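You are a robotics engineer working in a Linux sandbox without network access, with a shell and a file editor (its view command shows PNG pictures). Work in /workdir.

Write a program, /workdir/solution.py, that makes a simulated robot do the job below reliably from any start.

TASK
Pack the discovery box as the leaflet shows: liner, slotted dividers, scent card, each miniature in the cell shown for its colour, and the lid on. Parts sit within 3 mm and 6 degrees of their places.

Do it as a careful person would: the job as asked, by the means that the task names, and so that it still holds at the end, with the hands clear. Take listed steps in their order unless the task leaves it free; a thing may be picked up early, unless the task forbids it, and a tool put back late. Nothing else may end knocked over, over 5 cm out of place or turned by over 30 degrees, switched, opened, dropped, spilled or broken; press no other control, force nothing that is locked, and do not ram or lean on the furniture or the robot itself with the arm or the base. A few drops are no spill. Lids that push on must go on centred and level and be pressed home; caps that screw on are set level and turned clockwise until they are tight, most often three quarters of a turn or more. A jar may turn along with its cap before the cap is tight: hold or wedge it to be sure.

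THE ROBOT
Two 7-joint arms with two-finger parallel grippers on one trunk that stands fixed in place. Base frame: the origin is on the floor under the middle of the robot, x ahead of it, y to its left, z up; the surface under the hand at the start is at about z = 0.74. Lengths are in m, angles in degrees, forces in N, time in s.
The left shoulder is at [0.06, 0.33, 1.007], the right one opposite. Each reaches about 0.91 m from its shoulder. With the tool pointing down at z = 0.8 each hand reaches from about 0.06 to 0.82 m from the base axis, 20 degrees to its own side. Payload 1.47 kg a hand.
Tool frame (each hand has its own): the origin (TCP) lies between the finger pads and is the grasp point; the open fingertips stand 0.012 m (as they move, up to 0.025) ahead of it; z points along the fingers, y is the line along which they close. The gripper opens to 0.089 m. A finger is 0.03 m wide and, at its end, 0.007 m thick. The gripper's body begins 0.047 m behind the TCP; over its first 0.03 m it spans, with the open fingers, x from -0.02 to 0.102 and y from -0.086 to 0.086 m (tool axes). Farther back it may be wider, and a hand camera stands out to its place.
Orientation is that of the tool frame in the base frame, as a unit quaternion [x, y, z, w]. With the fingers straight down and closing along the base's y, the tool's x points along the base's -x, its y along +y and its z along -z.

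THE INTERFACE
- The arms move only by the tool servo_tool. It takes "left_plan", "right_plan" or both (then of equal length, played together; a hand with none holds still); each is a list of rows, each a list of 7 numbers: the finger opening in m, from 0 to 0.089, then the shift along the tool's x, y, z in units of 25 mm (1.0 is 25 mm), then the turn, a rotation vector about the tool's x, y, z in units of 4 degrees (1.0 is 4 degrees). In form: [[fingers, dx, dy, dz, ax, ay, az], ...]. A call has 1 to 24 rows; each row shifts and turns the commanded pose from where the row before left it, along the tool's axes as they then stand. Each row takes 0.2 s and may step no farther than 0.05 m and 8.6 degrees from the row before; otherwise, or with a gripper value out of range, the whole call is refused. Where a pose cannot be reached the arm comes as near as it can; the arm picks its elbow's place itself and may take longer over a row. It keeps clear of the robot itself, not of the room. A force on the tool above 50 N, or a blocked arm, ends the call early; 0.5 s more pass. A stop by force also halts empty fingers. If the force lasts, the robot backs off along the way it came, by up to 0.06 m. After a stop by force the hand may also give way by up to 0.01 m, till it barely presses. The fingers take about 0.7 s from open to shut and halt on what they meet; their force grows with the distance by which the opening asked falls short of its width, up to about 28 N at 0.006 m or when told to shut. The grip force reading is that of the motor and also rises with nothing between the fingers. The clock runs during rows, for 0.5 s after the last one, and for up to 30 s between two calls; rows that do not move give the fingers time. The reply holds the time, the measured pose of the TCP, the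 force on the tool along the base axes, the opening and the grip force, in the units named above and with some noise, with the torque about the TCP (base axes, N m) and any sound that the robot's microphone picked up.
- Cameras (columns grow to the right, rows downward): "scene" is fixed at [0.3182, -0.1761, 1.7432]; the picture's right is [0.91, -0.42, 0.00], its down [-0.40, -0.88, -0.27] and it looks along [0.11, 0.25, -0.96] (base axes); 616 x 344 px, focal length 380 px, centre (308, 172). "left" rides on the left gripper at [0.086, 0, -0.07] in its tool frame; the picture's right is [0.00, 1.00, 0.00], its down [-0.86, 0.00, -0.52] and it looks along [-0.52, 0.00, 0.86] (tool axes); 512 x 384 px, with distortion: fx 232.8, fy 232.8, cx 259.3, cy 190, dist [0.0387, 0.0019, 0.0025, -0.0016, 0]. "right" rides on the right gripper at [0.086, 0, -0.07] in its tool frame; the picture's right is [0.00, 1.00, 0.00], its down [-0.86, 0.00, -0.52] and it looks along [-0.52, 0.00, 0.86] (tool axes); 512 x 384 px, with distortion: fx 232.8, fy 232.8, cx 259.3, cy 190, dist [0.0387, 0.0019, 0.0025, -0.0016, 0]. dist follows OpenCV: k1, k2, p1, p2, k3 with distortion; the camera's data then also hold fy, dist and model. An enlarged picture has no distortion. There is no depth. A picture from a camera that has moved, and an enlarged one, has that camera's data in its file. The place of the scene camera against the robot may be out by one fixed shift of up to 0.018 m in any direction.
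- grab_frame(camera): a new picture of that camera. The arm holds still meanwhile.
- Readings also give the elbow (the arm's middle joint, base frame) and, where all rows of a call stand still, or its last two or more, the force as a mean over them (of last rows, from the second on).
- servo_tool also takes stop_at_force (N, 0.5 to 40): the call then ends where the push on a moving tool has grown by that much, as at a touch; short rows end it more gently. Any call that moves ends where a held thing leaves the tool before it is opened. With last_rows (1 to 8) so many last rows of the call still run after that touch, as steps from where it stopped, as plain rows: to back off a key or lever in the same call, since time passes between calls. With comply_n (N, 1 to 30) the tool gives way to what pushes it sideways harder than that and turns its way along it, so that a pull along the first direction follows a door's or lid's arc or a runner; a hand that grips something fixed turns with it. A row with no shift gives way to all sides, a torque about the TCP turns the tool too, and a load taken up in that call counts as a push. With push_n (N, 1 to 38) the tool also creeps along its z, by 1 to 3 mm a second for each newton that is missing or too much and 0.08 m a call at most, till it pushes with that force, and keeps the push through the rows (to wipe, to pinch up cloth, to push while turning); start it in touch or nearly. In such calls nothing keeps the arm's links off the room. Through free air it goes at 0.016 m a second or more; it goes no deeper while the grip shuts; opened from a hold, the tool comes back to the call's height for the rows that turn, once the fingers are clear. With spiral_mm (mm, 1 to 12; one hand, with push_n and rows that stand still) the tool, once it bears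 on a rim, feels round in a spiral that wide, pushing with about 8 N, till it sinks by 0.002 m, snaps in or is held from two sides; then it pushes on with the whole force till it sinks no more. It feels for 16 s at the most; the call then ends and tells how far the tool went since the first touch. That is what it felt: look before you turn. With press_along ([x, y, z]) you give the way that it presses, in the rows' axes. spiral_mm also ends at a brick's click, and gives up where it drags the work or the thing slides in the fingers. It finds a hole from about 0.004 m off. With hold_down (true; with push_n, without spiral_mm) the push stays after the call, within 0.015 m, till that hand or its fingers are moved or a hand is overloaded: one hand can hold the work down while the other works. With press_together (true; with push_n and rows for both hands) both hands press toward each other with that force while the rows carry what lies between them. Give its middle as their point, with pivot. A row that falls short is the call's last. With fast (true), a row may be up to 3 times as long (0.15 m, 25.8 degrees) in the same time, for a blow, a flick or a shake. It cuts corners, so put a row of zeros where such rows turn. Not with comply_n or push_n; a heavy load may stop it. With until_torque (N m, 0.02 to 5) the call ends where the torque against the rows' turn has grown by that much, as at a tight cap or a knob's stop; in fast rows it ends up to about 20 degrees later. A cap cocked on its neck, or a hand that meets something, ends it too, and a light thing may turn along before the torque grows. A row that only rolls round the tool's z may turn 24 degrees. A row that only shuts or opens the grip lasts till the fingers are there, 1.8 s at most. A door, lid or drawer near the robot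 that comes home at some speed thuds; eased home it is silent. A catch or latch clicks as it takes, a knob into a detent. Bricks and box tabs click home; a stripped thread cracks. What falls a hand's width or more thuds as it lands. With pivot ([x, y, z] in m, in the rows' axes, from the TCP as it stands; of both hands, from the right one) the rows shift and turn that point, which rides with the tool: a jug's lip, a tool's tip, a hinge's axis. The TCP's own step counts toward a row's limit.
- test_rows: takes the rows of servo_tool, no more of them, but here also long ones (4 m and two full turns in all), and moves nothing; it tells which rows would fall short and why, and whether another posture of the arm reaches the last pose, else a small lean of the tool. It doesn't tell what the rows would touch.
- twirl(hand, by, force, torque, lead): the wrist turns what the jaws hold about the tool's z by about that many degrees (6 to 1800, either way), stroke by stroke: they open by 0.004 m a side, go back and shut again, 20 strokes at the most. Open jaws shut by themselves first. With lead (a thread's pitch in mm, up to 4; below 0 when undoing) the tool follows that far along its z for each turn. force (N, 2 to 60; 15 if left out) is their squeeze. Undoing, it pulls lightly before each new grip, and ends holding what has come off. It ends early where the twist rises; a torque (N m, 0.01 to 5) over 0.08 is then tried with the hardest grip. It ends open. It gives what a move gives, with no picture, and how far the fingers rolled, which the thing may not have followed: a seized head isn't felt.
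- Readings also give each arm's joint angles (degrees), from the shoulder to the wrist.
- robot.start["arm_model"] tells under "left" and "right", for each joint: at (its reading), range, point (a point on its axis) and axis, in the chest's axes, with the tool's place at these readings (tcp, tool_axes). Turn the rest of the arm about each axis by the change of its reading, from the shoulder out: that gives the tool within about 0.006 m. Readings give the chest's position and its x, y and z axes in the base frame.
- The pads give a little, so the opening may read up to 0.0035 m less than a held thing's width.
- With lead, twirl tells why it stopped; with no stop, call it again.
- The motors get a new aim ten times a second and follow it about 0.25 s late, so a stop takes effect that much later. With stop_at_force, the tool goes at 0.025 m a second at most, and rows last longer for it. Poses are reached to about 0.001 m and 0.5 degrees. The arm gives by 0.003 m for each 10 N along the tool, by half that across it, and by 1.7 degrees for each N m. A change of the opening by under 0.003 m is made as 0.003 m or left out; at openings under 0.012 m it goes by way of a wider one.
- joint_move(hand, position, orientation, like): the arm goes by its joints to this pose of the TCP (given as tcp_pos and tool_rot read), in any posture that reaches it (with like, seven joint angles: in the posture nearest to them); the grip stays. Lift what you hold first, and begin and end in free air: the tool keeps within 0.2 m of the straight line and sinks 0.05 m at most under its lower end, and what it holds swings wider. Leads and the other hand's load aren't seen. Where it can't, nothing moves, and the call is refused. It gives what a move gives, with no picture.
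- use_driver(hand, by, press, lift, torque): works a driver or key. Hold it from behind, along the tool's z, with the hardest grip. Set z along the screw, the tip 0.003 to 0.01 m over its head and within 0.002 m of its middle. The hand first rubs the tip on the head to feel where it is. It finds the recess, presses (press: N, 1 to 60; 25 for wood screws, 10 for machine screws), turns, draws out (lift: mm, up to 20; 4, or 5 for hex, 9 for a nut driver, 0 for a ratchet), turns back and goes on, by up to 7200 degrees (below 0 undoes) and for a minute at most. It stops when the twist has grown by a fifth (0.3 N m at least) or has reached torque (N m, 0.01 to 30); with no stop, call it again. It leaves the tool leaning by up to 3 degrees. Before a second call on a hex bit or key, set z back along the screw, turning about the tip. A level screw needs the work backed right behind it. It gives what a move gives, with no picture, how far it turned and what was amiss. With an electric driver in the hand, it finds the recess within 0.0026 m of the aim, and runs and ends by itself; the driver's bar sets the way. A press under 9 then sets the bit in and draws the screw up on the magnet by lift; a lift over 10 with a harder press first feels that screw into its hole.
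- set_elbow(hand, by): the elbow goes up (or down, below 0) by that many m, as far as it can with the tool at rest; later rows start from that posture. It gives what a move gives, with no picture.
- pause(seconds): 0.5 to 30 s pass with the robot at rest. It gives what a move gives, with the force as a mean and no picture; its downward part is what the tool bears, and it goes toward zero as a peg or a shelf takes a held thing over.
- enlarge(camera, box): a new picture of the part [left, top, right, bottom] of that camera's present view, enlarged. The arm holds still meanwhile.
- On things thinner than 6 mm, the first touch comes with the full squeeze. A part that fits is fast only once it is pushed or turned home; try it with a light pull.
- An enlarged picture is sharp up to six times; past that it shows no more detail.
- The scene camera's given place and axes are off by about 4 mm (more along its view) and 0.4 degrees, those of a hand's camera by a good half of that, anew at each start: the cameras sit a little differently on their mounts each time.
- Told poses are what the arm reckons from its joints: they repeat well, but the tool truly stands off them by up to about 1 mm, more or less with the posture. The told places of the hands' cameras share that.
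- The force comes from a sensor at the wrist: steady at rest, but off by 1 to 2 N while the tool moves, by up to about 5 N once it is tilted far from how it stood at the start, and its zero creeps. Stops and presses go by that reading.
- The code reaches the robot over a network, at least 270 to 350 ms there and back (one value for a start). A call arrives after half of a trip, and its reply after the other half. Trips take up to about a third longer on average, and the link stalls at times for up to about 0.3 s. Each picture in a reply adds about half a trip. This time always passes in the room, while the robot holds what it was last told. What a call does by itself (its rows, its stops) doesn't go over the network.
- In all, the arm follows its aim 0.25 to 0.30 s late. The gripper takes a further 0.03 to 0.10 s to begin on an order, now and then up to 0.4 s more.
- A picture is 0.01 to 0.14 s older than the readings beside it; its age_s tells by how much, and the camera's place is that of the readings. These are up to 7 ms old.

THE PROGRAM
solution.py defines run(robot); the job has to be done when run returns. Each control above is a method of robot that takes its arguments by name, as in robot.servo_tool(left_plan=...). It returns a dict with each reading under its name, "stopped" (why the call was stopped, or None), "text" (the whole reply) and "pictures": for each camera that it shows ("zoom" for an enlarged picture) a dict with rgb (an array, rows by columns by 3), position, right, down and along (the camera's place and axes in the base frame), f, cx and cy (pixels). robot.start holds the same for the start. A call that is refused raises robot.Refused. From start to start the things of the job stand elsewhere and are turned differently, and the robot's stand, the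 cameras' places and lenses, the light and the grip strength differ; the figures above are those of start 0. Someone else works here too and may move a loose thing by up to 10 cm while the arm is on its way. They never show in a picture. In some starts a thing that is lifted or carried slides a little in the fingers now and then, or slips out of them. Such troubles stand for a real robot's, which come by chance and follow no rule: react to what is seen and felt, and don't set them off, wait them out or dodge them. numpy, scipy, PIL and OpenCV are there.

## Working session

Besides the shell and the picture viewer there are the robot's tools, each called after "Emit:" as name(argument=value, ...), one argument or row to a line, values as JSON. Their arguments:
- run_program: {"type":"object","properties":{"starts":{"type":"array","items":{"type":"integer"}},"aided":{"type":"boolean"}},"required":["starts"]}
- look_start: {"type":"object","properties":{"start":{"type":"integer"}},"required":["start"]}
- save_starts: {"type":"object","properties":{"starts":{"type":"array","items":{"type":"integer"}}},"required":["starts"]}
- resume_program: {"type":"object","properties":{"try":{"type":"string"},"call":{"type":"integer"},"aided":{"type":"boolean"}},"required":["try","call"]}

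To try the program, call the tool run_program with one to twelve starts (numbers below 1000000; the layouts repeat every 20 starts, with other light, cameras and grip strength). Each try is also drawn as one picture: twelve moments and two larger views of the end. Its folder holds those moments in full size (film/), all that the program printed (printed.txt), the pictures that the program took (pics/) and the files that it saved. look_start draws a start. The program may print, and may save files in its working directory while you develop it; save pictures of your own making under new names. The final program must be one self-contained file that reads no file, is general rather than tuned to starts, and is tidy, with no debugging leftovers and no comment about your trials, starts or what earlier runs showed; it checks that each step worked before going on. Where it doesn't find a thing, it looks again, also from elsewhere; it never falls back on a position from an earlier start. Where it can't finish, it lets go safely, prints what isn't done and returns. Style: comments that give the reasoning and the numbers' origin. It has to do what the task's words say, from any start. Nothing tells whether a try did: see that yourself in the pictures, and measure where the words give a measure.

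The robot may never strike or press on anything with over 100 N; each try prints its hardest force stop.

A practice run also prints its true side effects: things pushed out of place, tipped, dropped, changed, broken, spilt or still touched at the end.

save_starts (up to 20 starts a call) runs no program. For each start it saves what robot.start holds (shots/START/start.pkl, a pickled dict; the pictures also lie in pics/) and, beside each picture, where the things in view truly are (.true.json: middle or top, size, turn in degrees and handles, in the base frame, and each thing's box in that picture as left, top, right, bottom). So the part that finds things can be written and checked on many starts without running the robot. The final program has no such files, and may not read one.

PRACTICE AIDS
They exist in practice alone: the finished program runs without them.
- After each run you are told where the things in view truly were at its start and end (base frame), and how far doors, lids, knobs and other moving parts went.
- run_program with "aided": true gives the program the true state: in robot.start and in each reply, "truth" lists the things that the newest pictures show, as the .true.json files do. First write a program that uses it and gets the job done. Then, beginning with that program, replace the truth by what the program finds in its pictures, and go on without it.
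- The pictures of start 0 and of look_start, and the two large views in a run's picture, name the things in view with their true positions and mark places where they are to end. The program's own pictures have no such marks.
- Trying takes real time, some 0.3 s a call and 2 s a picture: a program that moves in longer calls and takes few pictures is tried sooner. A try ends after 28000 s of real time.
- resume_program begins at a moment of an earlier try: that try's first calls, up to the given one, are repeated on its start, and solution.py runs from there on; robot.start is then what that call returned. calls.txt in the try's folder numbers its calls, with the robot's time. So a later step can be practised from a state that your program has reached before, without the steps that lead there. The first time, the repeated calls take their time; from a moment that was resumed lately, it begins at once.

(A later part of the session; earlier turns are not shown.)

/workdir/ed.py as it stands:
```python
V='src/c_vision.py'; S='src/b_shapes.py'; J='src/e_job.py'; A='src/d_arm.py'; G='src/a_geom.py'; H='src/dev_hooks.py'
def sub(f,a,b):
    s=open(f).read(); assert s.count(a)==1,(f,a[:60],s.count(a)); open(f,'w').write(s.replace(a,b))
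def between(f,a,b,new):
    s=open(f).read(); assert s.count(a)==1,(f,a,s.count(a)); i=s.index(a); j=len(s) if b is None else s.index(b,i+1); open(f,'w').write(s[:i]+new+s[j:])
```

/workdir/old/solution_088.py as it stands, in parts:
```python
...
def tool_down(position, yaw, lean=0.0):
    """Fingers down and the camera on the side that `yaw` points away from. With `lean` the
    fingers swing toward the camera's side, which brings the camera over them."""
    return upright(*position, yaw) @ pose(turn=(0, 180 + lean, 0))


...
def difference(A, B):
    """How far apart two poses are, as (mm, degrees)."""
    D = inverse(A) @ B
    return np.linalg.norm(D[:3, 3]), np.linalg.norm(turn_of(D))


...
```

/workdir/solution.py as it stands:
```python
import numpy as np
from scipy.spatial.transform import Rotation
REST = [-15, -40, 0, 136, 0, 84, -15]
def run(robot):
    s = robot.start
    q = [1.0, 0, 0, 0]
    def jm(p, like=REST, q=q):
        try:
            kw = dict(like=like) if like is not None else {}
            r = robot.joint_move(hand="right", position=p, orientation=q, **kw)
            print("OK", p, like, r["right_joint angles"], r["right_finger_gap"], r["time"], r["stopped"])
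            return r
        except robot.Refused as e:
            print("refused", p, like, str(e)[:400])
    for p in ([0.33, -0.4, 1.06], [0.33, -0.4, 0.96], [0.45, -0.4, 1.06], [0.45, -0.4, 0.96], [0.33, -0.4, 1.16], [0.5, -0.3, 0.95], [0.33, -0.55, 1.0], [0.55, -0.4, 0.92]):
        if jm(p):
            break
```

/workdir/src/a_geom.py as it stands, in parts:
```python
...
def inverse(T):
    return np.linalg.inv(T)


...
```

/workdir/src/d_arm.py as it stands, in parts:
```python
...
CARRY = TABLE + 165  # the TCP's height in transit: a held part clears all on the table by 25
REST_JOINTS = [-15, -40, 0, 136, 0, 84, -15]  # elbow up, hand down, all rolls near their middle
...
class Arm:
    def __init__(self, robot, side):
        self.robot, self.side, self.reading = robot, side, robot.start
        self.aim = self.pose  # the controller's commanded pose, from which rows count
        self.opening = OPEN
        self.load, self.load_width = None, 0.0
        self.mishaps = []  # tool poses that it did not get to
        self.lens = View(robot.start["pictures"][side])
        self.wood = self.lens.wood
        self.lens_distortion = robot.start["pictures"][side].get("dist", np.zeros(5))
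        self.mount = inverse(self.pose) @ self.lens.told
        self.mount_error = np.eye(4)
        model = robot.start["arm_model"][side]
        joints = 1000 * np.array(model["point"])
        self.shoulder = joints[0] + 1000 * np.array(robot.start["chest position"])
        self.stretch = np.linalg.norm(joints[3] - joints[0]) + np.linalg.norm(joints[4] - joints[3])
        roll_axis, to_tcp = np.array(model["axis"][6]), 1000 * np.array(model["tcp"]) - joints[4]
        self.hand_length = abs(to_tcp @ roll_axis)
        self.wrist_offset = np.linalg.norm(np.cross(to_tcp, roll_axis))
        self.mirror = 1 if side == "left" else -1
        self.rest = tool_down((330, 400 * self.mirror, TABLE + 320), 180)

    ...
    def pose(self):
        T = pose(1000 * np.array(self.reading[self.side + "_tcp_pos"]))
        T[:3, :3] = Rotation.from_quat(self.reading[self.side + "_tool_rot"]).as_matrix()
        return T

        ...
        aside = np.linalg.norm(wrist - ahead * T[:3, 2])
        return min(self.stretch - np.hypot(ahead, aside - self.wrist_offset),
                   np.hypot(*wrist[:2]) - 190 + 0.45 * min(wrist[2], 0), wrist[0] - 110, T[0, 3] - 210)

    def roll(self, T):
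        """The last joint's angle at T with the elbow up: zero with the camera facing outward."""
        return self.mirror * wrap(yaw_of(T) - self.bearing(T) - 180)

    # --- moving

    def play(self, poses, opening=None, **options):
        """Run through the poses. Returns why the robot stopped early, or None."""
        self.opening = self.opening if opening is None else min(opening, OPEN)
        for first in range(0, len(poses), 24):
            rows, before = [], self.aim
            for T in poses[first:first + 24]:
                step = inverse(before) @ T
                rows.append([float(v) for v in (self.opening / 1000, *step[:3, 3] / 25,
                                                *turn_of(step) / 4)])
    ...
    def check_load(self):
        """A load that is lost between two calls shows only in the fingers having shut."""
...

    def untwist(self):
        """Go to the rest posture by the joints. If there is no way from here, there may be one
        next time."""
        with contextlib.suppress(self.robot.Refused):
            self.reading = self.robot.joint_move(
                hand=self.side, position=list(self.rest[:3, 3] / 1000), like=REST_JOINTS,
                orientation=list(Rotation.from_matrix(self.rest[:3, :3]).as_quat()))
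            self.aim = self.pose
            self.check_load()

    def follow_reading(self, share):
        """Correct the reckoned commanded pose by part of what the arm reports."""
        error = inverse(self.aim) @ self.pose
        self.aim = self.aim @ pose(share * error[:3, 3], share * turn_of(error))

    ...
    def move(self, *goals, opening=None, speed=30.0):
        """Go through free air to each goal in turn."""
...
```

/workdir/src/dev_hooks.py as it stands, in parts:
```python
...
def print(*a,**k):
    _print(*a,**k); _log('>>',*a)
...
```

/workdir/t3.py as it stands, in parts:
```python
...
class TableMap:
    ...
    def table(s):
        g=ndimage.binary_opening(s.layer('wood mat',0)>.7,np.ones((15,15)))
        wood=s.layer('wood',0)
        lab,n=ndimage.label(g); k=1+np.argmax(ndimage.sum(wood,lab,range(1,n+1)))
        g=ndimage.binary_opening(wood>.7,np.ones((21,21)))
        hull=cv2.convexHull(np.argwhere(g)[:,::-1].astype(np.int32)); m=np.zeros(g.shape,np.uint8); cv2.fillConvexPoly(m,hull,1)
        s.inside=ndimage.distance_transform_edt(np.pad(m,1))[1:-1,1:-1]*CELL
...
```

```bash
cd /workdir && cat build.sh && grep -n "^def pose" -A8 src/a_geom.py && python3 - <<'EOF'
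from ed import *
sub(A, '''        model = robot.start["arm_model"][side]
        joints = 1000 * np.array(model["point"])
        self.shoulder = joints[0] + 1000 * np.array(robot.start["chest position"])
''', '''        model = self.model = robot.start["arm_model"][side]
        joints = 1000 * np.array(model["point"])
        self.shoulder = joints[0] + 1000 * np.array(robot.start["chest position"])
''')
sub(A, '''    # --- moving

''', '''    def pose_at(self, angles):
        """The tool's pose at other joint angles: from its present one, each joint in turn is taken
        back to the model's reading, from the shoulder out, and then on to its new angle."""
        chest = pose(self.shoulder - 1000 * np.array(self.model["point"][0]))

        def chain(readings):
            T = chest
            for point, axis, change in zip(1000 * np.array(self.model["point"]), self.model["axis"],
                                           np.subtract(readings, self.model["at"])):
                T = T @ pose(point, change * np.array(axis)) @ pose(-point)
            return T
        return chain(angles) @ inverse(chain(self.joints)) @ self.pose

    # --- moving

''')
between(A, '''    def untwist(self):''', '''    def follow_reading(self, share):''', '''    def swing_to(self, T, angles):
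        """Go by the joints to T, in the posture nearest to the angles. Returns whether there was
        a way."""
        try:
            self.reading = self.robot.joint_move(
                hand=self.side, position=list(T[:3, 3] / 1000), like=list(angles),
                orientation=list(Rotation.from_matrix(T[:3, :3]).as_quat()))
        except self.robot.Refused:
            return False
        self.aim = self.pose
        self.check_load()
        return True

    def untwist(self):
        """Go to the rest posture by the joints. A wrist that is bent back the wrong way would swing
        the hand wider than the 200 that one such move allows, so it goes in two, if the posture
        halfway is well above the table. If there is no way from here, there may be one next time."""
        if not self.swing_to(self.rest, REST_JOINTS):
            halfway = np.add(self.joints, REST_JOINTS) / 2
            T = self.pose_at(halfway)
            if T[2, 3] > CARRY + 50 and self.swing_to(T, halfway):
                self.swing_to(self.rest, REST_JOINTS)

''')
EOF
sed -n '/def swing_to/,/def settle/p' src/d_arm.py
./build.sh final && cat >> solution.py <<'EOF'


def run(robot):
    reading = robot.start
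    pics = dict(robot.grab_frame(camera="right")["pictures"])
    robot.start["pictures"] = pics
    arm = Arm(robot, "right")
    print(arm.joints, arm.gap, arm.twist)
    print("rest by FK", np.round(arm.pose_at(REST_JOINTS), 2))
    h = np.add(arm.joints, REST_JOINTS) / 2
    print("half", h, np.round(arm.pose_at(h), 2))
    inner = arm.swing_to
    def swing(T, a):
        ok = inner(T, a)
        print(ok, arm.joints, np.round(arm.pose[:3, 3]), arm.gap, arm.reading.get("time"), arm.reading.get("stopped"))
        return ok
    arm.swing_to = swing
    arm.untwist()
EOF
```

```text
#!/bin/bash
cd /workdir
if [ "$1" = final ]; then cat src/[a-z]_*.py > solution.py; else cat src/[a-z]_*.py src/dev_hooks.py $1 > solution.py; fi
python3 -m py_compile solution.py && wc -l solution.py
37:def pose(position=(0, 0, 0), turn=(0, 0, 0)):
38-    """A pose from a position and a rotation vector."""
39-    T = np.eye(4)
40-    T[:3, :3] = Rotation.from_rotvec(np.radians(turn)).as_matrix()
41-    T[:3, 3] = position
42-    return T
43-
44-
45-def upright(x=0.0, y=0.0, z=0.0, yaw=0.0):
    def swing_to(self, T, angles):
        """Go by the joints to T, in the posture nearest to the angles. Returns whether there was
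        a way."""
        try:
            self.reading = self.robot.joint_move(
                hand=self.side, position=list(T[:3, 3] / 1000), like=list(angles),
                orientation=list(Rotation.from_matrix(T[:3, :3]).as_quat()))
        except self.robot.Refused:
            return False
        self.aim = self.pose
        self.check_load()
        return True

    def untwist(self):
        """Go to the rest posture by the joints. A wrist that is bent back the wrong way would swing
        the hand wider than the 200 that one such move allows, so it goes in two, if the posture
        halfway is well above the table. If there is no way from here, there may be one next time."""
        if not self.swing_to(self.rest, REST_JOINTS):
            halfway = np.add(self.joints, REST_JOINTS) / 2
            T = self.pose_at(halfway)
            if T[2, 3] > CARRY + 50 and self.swing_to(T, halfway):
                self.swing_to(self.rest, REST_JOINTS)

    def follow_reading(self, share):
        """Correct the reckoned commanded pose by part of what the arm reports."""
        error = inverse(self.aim) @ self.pose
        self.aim = self.aim @ pose(share * error[:3, 3], share * turn_of(error))

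    def settle(self):
2679 solution.py
```

Emit:
resume_program(
  try="088_start1302",
  call=473,
)

```text
start 1302: the program ran to its end; ended at 1409 s after 3 calls; force stops 0; side effects: mini violet is still touched; picture: runs/091_start1302/film.png
truly, at the start (base frame, m): discovery box middle [0.672, 0.069, 0.757], turned -47.0 degrees; grooved liner middle [0.681, 0.294, 0.76], turned 178.0 degrees; black divider middle [0.387, 0.3, 0.77], turned -94.0 degrees; yellow divider middle [0.447, 0.297, 0.77], turned -94.0 degrees; black divider middle [0.417, 0.298, 0.77], turned -94.0 degrees; yellow divider middle [0.477, 0.295, 0.77], turned -94.0 degrees; scent card middle [0.507, 0.293, 0.773], turned -94.0 degrees; red miniature middle [0.881, -0.165, 0.768], turned -71.0 degrees; orange miniature middle [0.403, -0.234, 0.768], turned -30.0 degrees; yellow miniature middle [0.462, -0.003, 0.768], turned -49.0 degrees; green miniature middle [0.678, -0.338, 0.768], turned 115.0 degrees; teal miniature middle [0.456, -0.142, 0.768], turned -1.0 degrees; blue miniature middle [0.576, -0.359, 0.768], turned 50.0 degrees; purple miniature middle [0.648, -0.136, 0.768], turned -104.0 degrees; pink miniature middle [0.403, -0.122, 0.768], turned -165.0 degrees; white miniature middle [0.562, -0.265, 0.768], turned -18.0 degrees
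truly, at the end (base frame, m): discovery box middle [0.673, 0.07, 0.757], turned -47.0 degrees; grooved liner middle [0.673, 0.07, 0.766], turned 133.0 degrees; purple miniature middle [0.326, -0.401, 1.037], turned -90.0 degrees; pink miniature middle [0.403, -0.122, 0.768], turned -165.0 degrees; white miniature middle [0.562, -0.265, 0.768], turned -18.0 degrees; ribboned lid middle [0.501, 0.099, 0.77], turned -5.0 degrees; tube connector middle [0.42, 0.493, 0.746], turned 0.0 degrees; divider rack middle [0.448, 0.296, 0.751], turned -94.0 degrees; tube connector middle [0.457, 0.515, 0.746], turned 0.0 degrees; marine feed bottle middle [0.625, 0.505, 0.795], turned -90.0 degrees; violet feed bottle middle [0.625, 0.585, 0.795], turned -90.0 degrees
[-115.2, -44.9, 57.9, 115.7, -143.5, -92.0, 114.4] 29.2 175
rest by FK [[ 1.00000e+00  0.00000e+00 -0.00000e+00  3.26920e+02]
 [ 0.00000e+00 -1.00000e+00  0.00000e+00 -4.01680e+02]
 [-0.00000e+00 -0.00000e+00 -1.00000e+00  1.05959e+03]
 [ 0.00000e+00  0.00000e+00  0.00000e+00  1.00000e+00]]
half [-65.1  -42.45  28.95 125.85 -71.75  -4.    49.7 ] [[ 3.80000e-01 -4.80000e-01  7.90000e-01  5.23950e+02]
 [ 5.40000e-01 -5.70000e-01 -6.10000e-01 -4.70580e+02]
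 [ 7.50000e-01  6.60000e-01  4.00000e-02  1.35295e+03]
 [ 0.00000e+00  0.00000e+00  0.00000e+00  1.00000e+00]]
False [-115.2, -44.9, 57.9, 115.7, -143.5, -92.0, 114.4] [ 330. -400. 1060.] 29.2 1407.3 None
False [-115.2, -44.9, 57.9, 115.7, -143.5, -92.0, 114.4] [ 330. -400. 1060.] 29.2 1407.3 None
```

```bash
cd /workdir && ./build.sh final && cat >> solution.py <<'EOF'


def run(robot):
    pics = dict(robot.grab_frame(camera="right")["pictures"])
    robot.start["pictures"] = pics
    arm = Arm(robot, "right")
    for k in range(10):
        a = np.array(arm.joints); a[5] += 15
        T = arm.pose_at(a)
        try:
            arm.move(T)
        except Trouble as t:
            print(t)
        print(k, arm.joints, np.round(arm.pose[:3, 3]), arm.gap)
        if arm.swing_to(arm.rest, REST_JOINTS):
            print("direct ok", arm.joints, arm.gap)
            break
EOF
```

```text
2679 solution.py
```

Emit:
resume_program(
  try="088_start1302",
  call=473,
)

```text
start 1302: the program ran to its end; ended at 1415 s after 3 calls; force stops 0; side effects: mini violet on the floor; picture: runs/092_start1302/film.png
truly, at the start (base frame, m): discovery box middle [0.672, 0.069, 0.757], turned -47.0 degrees; grooved liner middle [0.681, 0.294, 0.76], turned 178.0 degrees; black divider middle [0.387, 0.3, 0.77], turned -94.0 degrees; yellow divider middle [0.447, 0.297, 0.77], turned -94.0 degrees; black divider middle [0.417, 0.298, 0.77], turned -94.0 degrees; yellow divider middle [0.477, 0.295, 0.77], turned -94.0 degrees; scent card middle [0.507, 0.293, 0.773], turned -94.0 degrees; red miniature middle [0.881, -0.165, 0.768], turned -71.0 degrees; orange miniature middle [0.403, -0.234, 0.768], turned -30.0 degrees; yellow miniature middle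 [0.462, -0.003, 0.768], turned -49.0 degrees; green miniature middle [0.678, -0.338, 0.768], turned 115.0 degrees; teal miniature middle [0.456, -0.142, 0.768], turned -1.0 degrees; blue miniature middle [0.576, -0.359, 0.768], turned 50.0 degrees; purple miniature middle [0.648, -0.136, 0.768], turned -104.0 degrees; pink miniature middle [0.403, -0.122, 0.768], turned -165.0 degrees; white miniature middle [0.562, -0.265, 0.768], turned -18.0 degrees
truly, at the end (base frame, m): discovery box middle [0.673, 0.07, 0.757], turned -47.0 degrees; grooved liner middle [0.673, 0.07, 0.766], turned 133.0 degrees; green miniature middle [0.698, 0.048, 0.774], turned 133.0 degrees; pink miniature middle [0.403, -0.122, 0.768], turned -165.0 degrees; white miniature middle [0.562, -0.265, 0.768], turned -18.0 degrees; ribboned lid middle [0.501, 0.099, 0.77], turned -5.0 degrees; tube connector middle [0.42, 0.493, 0.746], turned 0.0 degrees; divider rack middle [0.448, 0.296, 0.751], turned -94.0 degrees; tube connector middle [0.457, 0.515, 0.746], turned 0.0 degrees
0 [-117.4, -47.1, 57.6, 115.9, -141.4, -78.5, 112.0] [ 358. -462. 1049.] 88.7
direct ok [-14.4, -39.7, -0.1, 135.8, 0.0, 83.8, -14.4] 88.7
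```

```bash
cd /workdir && ./build.sh final && cat >> solution.py <<'EOF'


def run(robot):
    pics = dict(robot.grab_frame(camera="right")["pictures"])
    robot.start["pictures"] = pics
    arm = Arm(robot, "right")
    arm.opening = 0
    for k in range(10):
        a = np.array(arm.joints); a[5] += 15
        T = arm.pose_at(a)
        try:
            arm.move(T)
        except Trouble as t:
            print(t)
        print(k, arm.joints, np.round(arm.pose[:3, 3]), arm.gap)
        if arm.swing_to(arm.rest, REST_JOINTS):
            print("direct ok", arm.joints, arm.gap, arm.reading["time"])
            break
EOF
```

```text
2679 solution.py
```

Emit:
resume_program(
  try="088_start1302",
  call=473,
)

```text
start 1302: the program ran to its end; ended at 1436 s after 17 calls; force stops 0; side effects: mini violet is still touched; picture: runs/093_start1302/film.png
truly, at the start (base frame, m): discovery box middle [0.672, 0.069, 0.757], turned -47.0 degrees; grooved liner middle [0.681, 0.294, 0.76], turned 178.0 degrees; black divider middle [0.387, 0.3, 0.77], turned -94.0 degrees; yellow divider middle [0.447, 0.297, 0.77], turned -94.0 degrees; black divider middle [0.417, 0.298, 0.77], turned -94.0 degrees; yellow divider middle [0.477, 0.295, 0.77], turned -94.0 degrees; scent card middle [0.507, 0.293, 0.773], turned -94.0 degrees; red miniature middle [0.881, -0.165, 0.768], turned -71.0 degrees; orange miniature middle [0.403, -0.234, 0.768], turned -30.0 degrees; yellow miniature middle [0.462, -0.003, 0.768], turned -49.0 degrees; green miniature middle [0.678, -0.338, 0.768], turned 115.0 degrees; teal miniature middle [0.456, -0.142, 0.768], turned -1.0 degrees; blue miniature middle [0.576, -0.359, 0.768], turned 50.0 degrees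; purple miniature middle [0.648, -0.136, 0.768], turned -104.0 degrees; pink miniature middle [0.403, -0.122, 0.768], turned -165.0 degrees; white miniature middle [0.562, -0.265, 0.768], turned -18.0 degrees
truly, at the end (base frame, m): discovery box middle [0.673, 0.07, 0.757], turned -47.0 degrees; grooved liner middle [0.673, 0.07, 0.766], turned 133.0 degrees; green miniature middle [0.698, 0.048, 0.774], turned 133.0 degrees; purple miniature middle [0.325, -0.4, 1.039], turned -90.0 degrees; pink miniature middle [0.403, -0.122, 0.768], turned -165.0 degrees; white miniature middle [0.562, -0.265, 0.768], turned -18.0 degrees; ribboned lid middle [0.501, 0.099, 0.77], turned -5.0 degrees; tube connector middle [0.42, 0.493, 0.746], turned 0.0 degrees; divider rack middle [0.448, 0.296, 0.751], turned -94.0 degrees; tube connector middle [0.457, 0.515, 0.746], turned 0.0 degrees
0 [-117.1, -47.2, 57.4, 116.2, -141.3, -78.2, 112.0] [ 358. -462. 1048.] 29.2
1 [-118.9, -49.5, 56.7, 116.7, -138.6, -64.7, 109.5] [ 383. -524. 1055.] 29.2
2 [-120.6, -51.5, 56.1, 117.1, -135.5, -51.3, 106.7] [ 404. -584. 1078.] 29.2
3 [-121.6, -52.8, 55.3, 117.8, -132.0, -37.3, 103.5] [ 418. -637. 1117.] 29.2
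4 [-122.2, -53.8, 54.7, 118.4, -128.9, -23.2, 100.4] [ 424. -681. 1168.] 29.2
5 [-121.9, -53.8, 54.3, 119.2, -126.3, -7.7, 97.7] [ 421. -711. 1228.] 29.2
6 [-124.7, -56.4, 55.0, 117.7, -130.9, 4.5, 105.2] [ 411. -726. 1293.] 29.2
7 [-126.4, -58.2, 55.1, 117.1, -131.8, 17.7, 107.7] [ 404. -723. 1360.] 29.2
direct ok [-15.1, -39.6, 0.4, 135.7, 0.3, 83.8, -15.0] 29.2 1436.2
```

```bash
cd /workdir && python3 - <<'EOF'
from ed import *
between(A, '''    def untwist(self):''', '''    def follow_reading(self, share):''', '''    def untwist(self):
        """Go to the rest posture by the joints; if there is no way from here, there may be one next
        time. With a load there is none while the wrist is bent back the wrong way. Rows then bend it
        forward, 15 degrees at a time, but only from the rest pose, where the hand swings out high
        above the table."""
        bent_back = self.joints[5] < 0 and difference(self.aim, self.rest)[0] < 10
        for _ in range(10):
            if self.swing_to(self.rest, REST_JOINTS) or not bent_back or self.joints[5] > 45:
                return
            self.move(self.pose_at(np.add(self.joints, (0, 0, 0, 0, 0, 15, 0))))

''')
sub(A, '''        """The tool's pose at other joint angles: from its present one, each joint in turn is taken
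        back to the model's reading, from the shoulder out, and then on to its new angle."""
''', '''        """The tool's pose at other joint angles. The model is only good to 6, so it is used for the
        change from the present pose."""
''')
EOF
./build.sh final && cp solution.py /tmp/final_candidate.py && diff old/solution_088.py solution.py; awk 'length>110' solution.py | wc -l; cat >> solution.py <<'EOF'


def run(robot):
    pics = dict(robot.grab_frame(camera="right")["pictures"])
    robot.start["pictures"] = pics
    arm = Arm(robot, "right")
    arm.opening = 0
    print(arm.joints, arm.gap, arm.twist)
    arm.untwist()
    print(arm.joints, arm.gap, arm.twist, arm.pose[:3, 3], arm.reading["time"])
    arm.move(tool_down((673, 70, CARRY), 135))
    print(arm.joints, arm.gap, arm.twist, arm.pose[:3, 3], arm.reading["time"])
EOF
```

```text
2680 solution.py
1191c1191
<         model = robot.start["arm_model"][side]
---
>         model = self.model = robot.start["arm_model"][side]
1248a1249,1261
>     def pose_at(self, angles):
>         """The tool's pose at other joint angles. The model is only good to 6, so it is used for the
>         change from the present pose."""
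>         chest = pose(self.shoulder - 1000 * np.array(self.model["point"][0]))
> 
>         def chain(readings):
>             T = chest
>             for point, axis, change in zip(1000 * np.array(self.model["point"]), self.model["axis"],
>                                            np.subtract(readings, self.model["at"])):
>                 T = T @ pose(point, change * np.array(axis)) @ pose(-point)
>             return T
>         return chain(angles) @ inverse(chain(self.joints)) @ self.pose
> 
1293,1296c1306,1309
<     def untwist(self):
<         """Go to the rest posture by the joints. If there is no way from here, there may be one
<         next time."""
<         with contextlib.suppress(self.robot.Refused):
---
>     def swing_to(self, T, angles):
>         """Go by the joints to T, in the posture nearest to the angles. Returns whether there was
>         a way."""
>         try:
1298,1301c1311,1328
<                 hand=self.side, position=list(self.rest[:3, 3] / 1000), like=REST_JOINTS,
<                 orientation=list(Rotation.from_matrix(self.rest[:3, :3]).as_quat()))
<             self.aim = self.pose
<             self.check_load()
---
>                 hand=self.side, position=list(T[:3, 3] / 1000), like=list(angles),
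>                 orientation=list(Rotation.from_matrix(T[:3, :3]).as_quat()))
>         except self.robot.Refused:
>             return False
>         self.aim = self.pose
>         self.check_load()
>         return True
> 
>     def untwist(self):
>         """Go to the rest posture by the joints; if there is no way from here, there may be one next
>         time. With a load there is none while the wrist is bent back the wrong way. Rows then bend it
>         forward, 15 degrees at a time, but only from the rest pose, where the hand swings out high
>         above the table."""
>         bent_back = self.joints[5] < 0 and difference(self.aim, self.rest)[0] < 10
>         for _ in range(10):
>             if self.swing_to(self.rest, REST_JOINTS) or not bent_back or self.joints[5] > 45:
>                 return
>             self.move(self.pose_at(np.add(self.joints, (0, 0, 0, 0, 0, 15, 0))))
0
```

Emit:
resume_program(
  try="088_start1302",
  call=473,
)

```text
start 1302: the program crashed; ended at 1442 s after 19 calls; force stops 0; side effects: mini violet is still touched; picture: runs/094_start1302/film.png
truly, at the start (base frame, m): discovery box middle [0.672, 0.069, 0.757], turned -47.0 degrees; grooved liner middle [0.681, 0.294, 0.76], turned 178.0 degrees; black divider middle [0.387, 0.3, 0.77], turned -94.0 degrees; yellow divider middle [0.447, 0.297, 0.77], turned -94.0 degrees; black divider middle [0.417, 0.298, 0.77], turned -94.0 degrees; yellow divider middle [0.477, 0.295, 0.77], turned -94.0 degrees; scent card middle [0.507, 0.293, 0.773], turned -94.0 degrees; red miniature middle [0.881, -0.165, 0.768], turned -71.0 degrees; orange miniature middle [0.403, -0.234, 0.768], turned -30.0 degrees; yellow miniature middle [0.462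, -0.003, 0.768], turned -49.0 degrees; green miniature middle [0.678, -0.338, 0.768], turned 115.0 degrees; teal miniature middle [0.456, -0.142, 0.768], turned -1.0 degrees; blue miniature middle [0.576, -0.359, 0.768], turned 50.0 degrees; purple miniature middle [0.648, -0.136, 0.768], turned -104.0 degrees; pink miniature middle [0.403, -0.122, 0.768], turned -165.0 degrees; white miniature middle [0.562, -0.265, 0.768], turned -18.0 degrees
truly, at the end (base frame, m): discovery box middle [0.673, 0.07, 0.757], turned -47.0 degrees; grooved liner middle [0.673, 0.07, 0.766], turned 133.0 degrees; black divider middle [0.663, 0.061, 0.764], turned -46.0 degrees; yellow divider middle [0.664, 0.084, 0.764], turned 43.0 degrees; black divider middle [0.687, 0.083, 0.764], turned -46.0 degrees; yellow divider middle [0.687, 0.06, 0.764], turned 44.0 degrees; scent card middle [0.635, 0.034, 0.775], turned -47.0 degrees; red miniature middle [0.674, 0.026, 0.774], turned 43.0 degrees; orange miniature middle [0.651, 0.048, 0.774], turned 44.0 degrees; yellow miniature middle [0.628, 0.073, 0.774], turned 45.0 degrees; green miniature middle [0.698, 0.048, 0.774], turned 133.0 degrees; teal miniature middle [0.675, 0.072, 0.774], turned 43.0 degrees; blue miniature middle [0.653, 0.095, 0.774], turned 132.0 degrees; purple miniature middle [0.651, 0.054, 0.887], turned -133.0 degrees; pink miniature middle [0.403, -0.122, 0.768], turned -165.0 degrees; white miniature middle [0.562, -0.265, 0.768], turned -18.0 degrees
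[-115.2, -44.9, 57.9, 115.7, -143.5, -92.0, 114.4] 29.2 175
[-14.9, -39.7, 0.3, 135.8, 0.1, 83.7, -14.5] 29.2 14.9 [ 330.1 -399.7 1059.8] 1436.8
Traceback (most recent call last):
  File "solution.py", line 2691, in run
    arm.move(tool_down((673, 70, CARRY), 135))
    ~~~~~~~~^^^^^^^^^^^^^^^^^^^^^^^^^^^^^^^^^^
  File "solution.py", line 1370, in move
    raise Short(f"the {self.side} hand did not arrive ({stopped or f'{off:.0f} mm short'})")
<run_path>.Short: the right hand did not arrive (27 mm short)
```

```bash
cd /workdir && python3 - <<'EOF'
from ed import *
between(A, '''    def swing_to(self, T, angles):''', '''    def untwist(self):''', '''    def swing_to_rest(self):
        """Go to the rest posture by the joints. Returns whether there was a way."""
        try:
            self.reading = self.robot.joint_move(
                hand=self.side, position=list(self.rest[:3, 3] / 1000), like=REST_JOINTS,
                orientation=list(Rotation.from_matrix(self.rest[:3, :3]).as_quat()))
        except self.robot.Refused:
            return False
        self.aim = self.pose
        self.check_load()
        return True

''')
sub(A, '''        """Go to the rest posture by the joints; if there is no way from here, there may be one next
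        time. With a load there is none while the wrist is bent back the wrong way. Rows then bend it
        forward, 15 degrees at a time, but only from the rest pose, where the hand swings out high
        above the table."""
''', '''        """Unwind the arm; if there is no way from here, there may be one next time. With a load
        there is none while the wrist is bent back the wrong way. Rows then bend it forward, 15
        degrees at a time, but only from the rest pose, where the hand swings out high above the
        table."""
''')
sub(A, "if self.swing_to(self.rest, REST_JOINTS) or not bent_back", "if self.swing_to_rest() or not bent_back")
EOF
./build.sh final && grep -n "swing_to" solution.py; grep -c "^def run" solution.py; diff old/solution_088.py solution.py; cp solution.py old/solution_095.py; rm -rf old/src_095; cp -r src old/src_095
```

```text
2679 solution.py
1306:    def swing_to_rest(self):
1325:            if self.swing_to_rest() or not bent_back or self.joints[5] > 45:
1
1191c1191
<         model = robot.start["arm_model"][side]
---
>         model = self.model = robot.start["arm_model"][side]
1248a1249,1261
>     def pose_at(self, angles):
>         """The tool's pose at other joint angles. The model is only good to 6, so it is used for the
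>         change from the present pose."""
>         chest = pose(self.shoulder - 1000 * np.array(self.model["point"][0]))
> 
>         def chain(readings):
>             T = chest
>             for point, axis, change in zip(1000 * np.array(self.model["point"]), self.model["axis"],
>                                            np.subtract(readings, self.model["at"])):
>                 T = T @ pose(point, change * np.array(axis)) @ pose(-point)
>             return T
>         return chain(angles) @ inverse(chain(self.joints)) @ self.pose
> 
1293,1296c1306,1308
<     def untwist(self):
<         """Go to the rest posture by the joints. If there is no way from here, there may be one
<         next time."""
<         with contextlib.suppress(self.robot.Refused):
---
>     def swing_to_rest(self):
>         """Go to the rest posture by the joints. Returns whether there was a way."""
>         try:
1300,1301c1312,1327
<             self.aim = self.pose
<             self.check_load()
---
>         except self.robot.Refused:
>             return False
>         self.aim = self.pose
>         self.check_load()
>         return True
> 
>     def untwist(self):
>         """Unwind the arm; if there is no way from here, there may be one next time. With a load
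>         there is none while the wrist is bent back the wrong way. Rows then bend it forward, 15
>         degrees at a time, but only from the rest pose, where the hand swings out high above the
>         table."""
>         bent_back = self.joints[5] < 0 and difference(self.aim, self.rest)[0] < 10
>         for _ in range(10):
>             if self.swing_to_rest() or not bent_back or self.joints[5] > 45:
>                 return
>             self.move(self.pose_at(np.add(self.joints, (0, 0, 0, 0, 0, 15, 0))))
```

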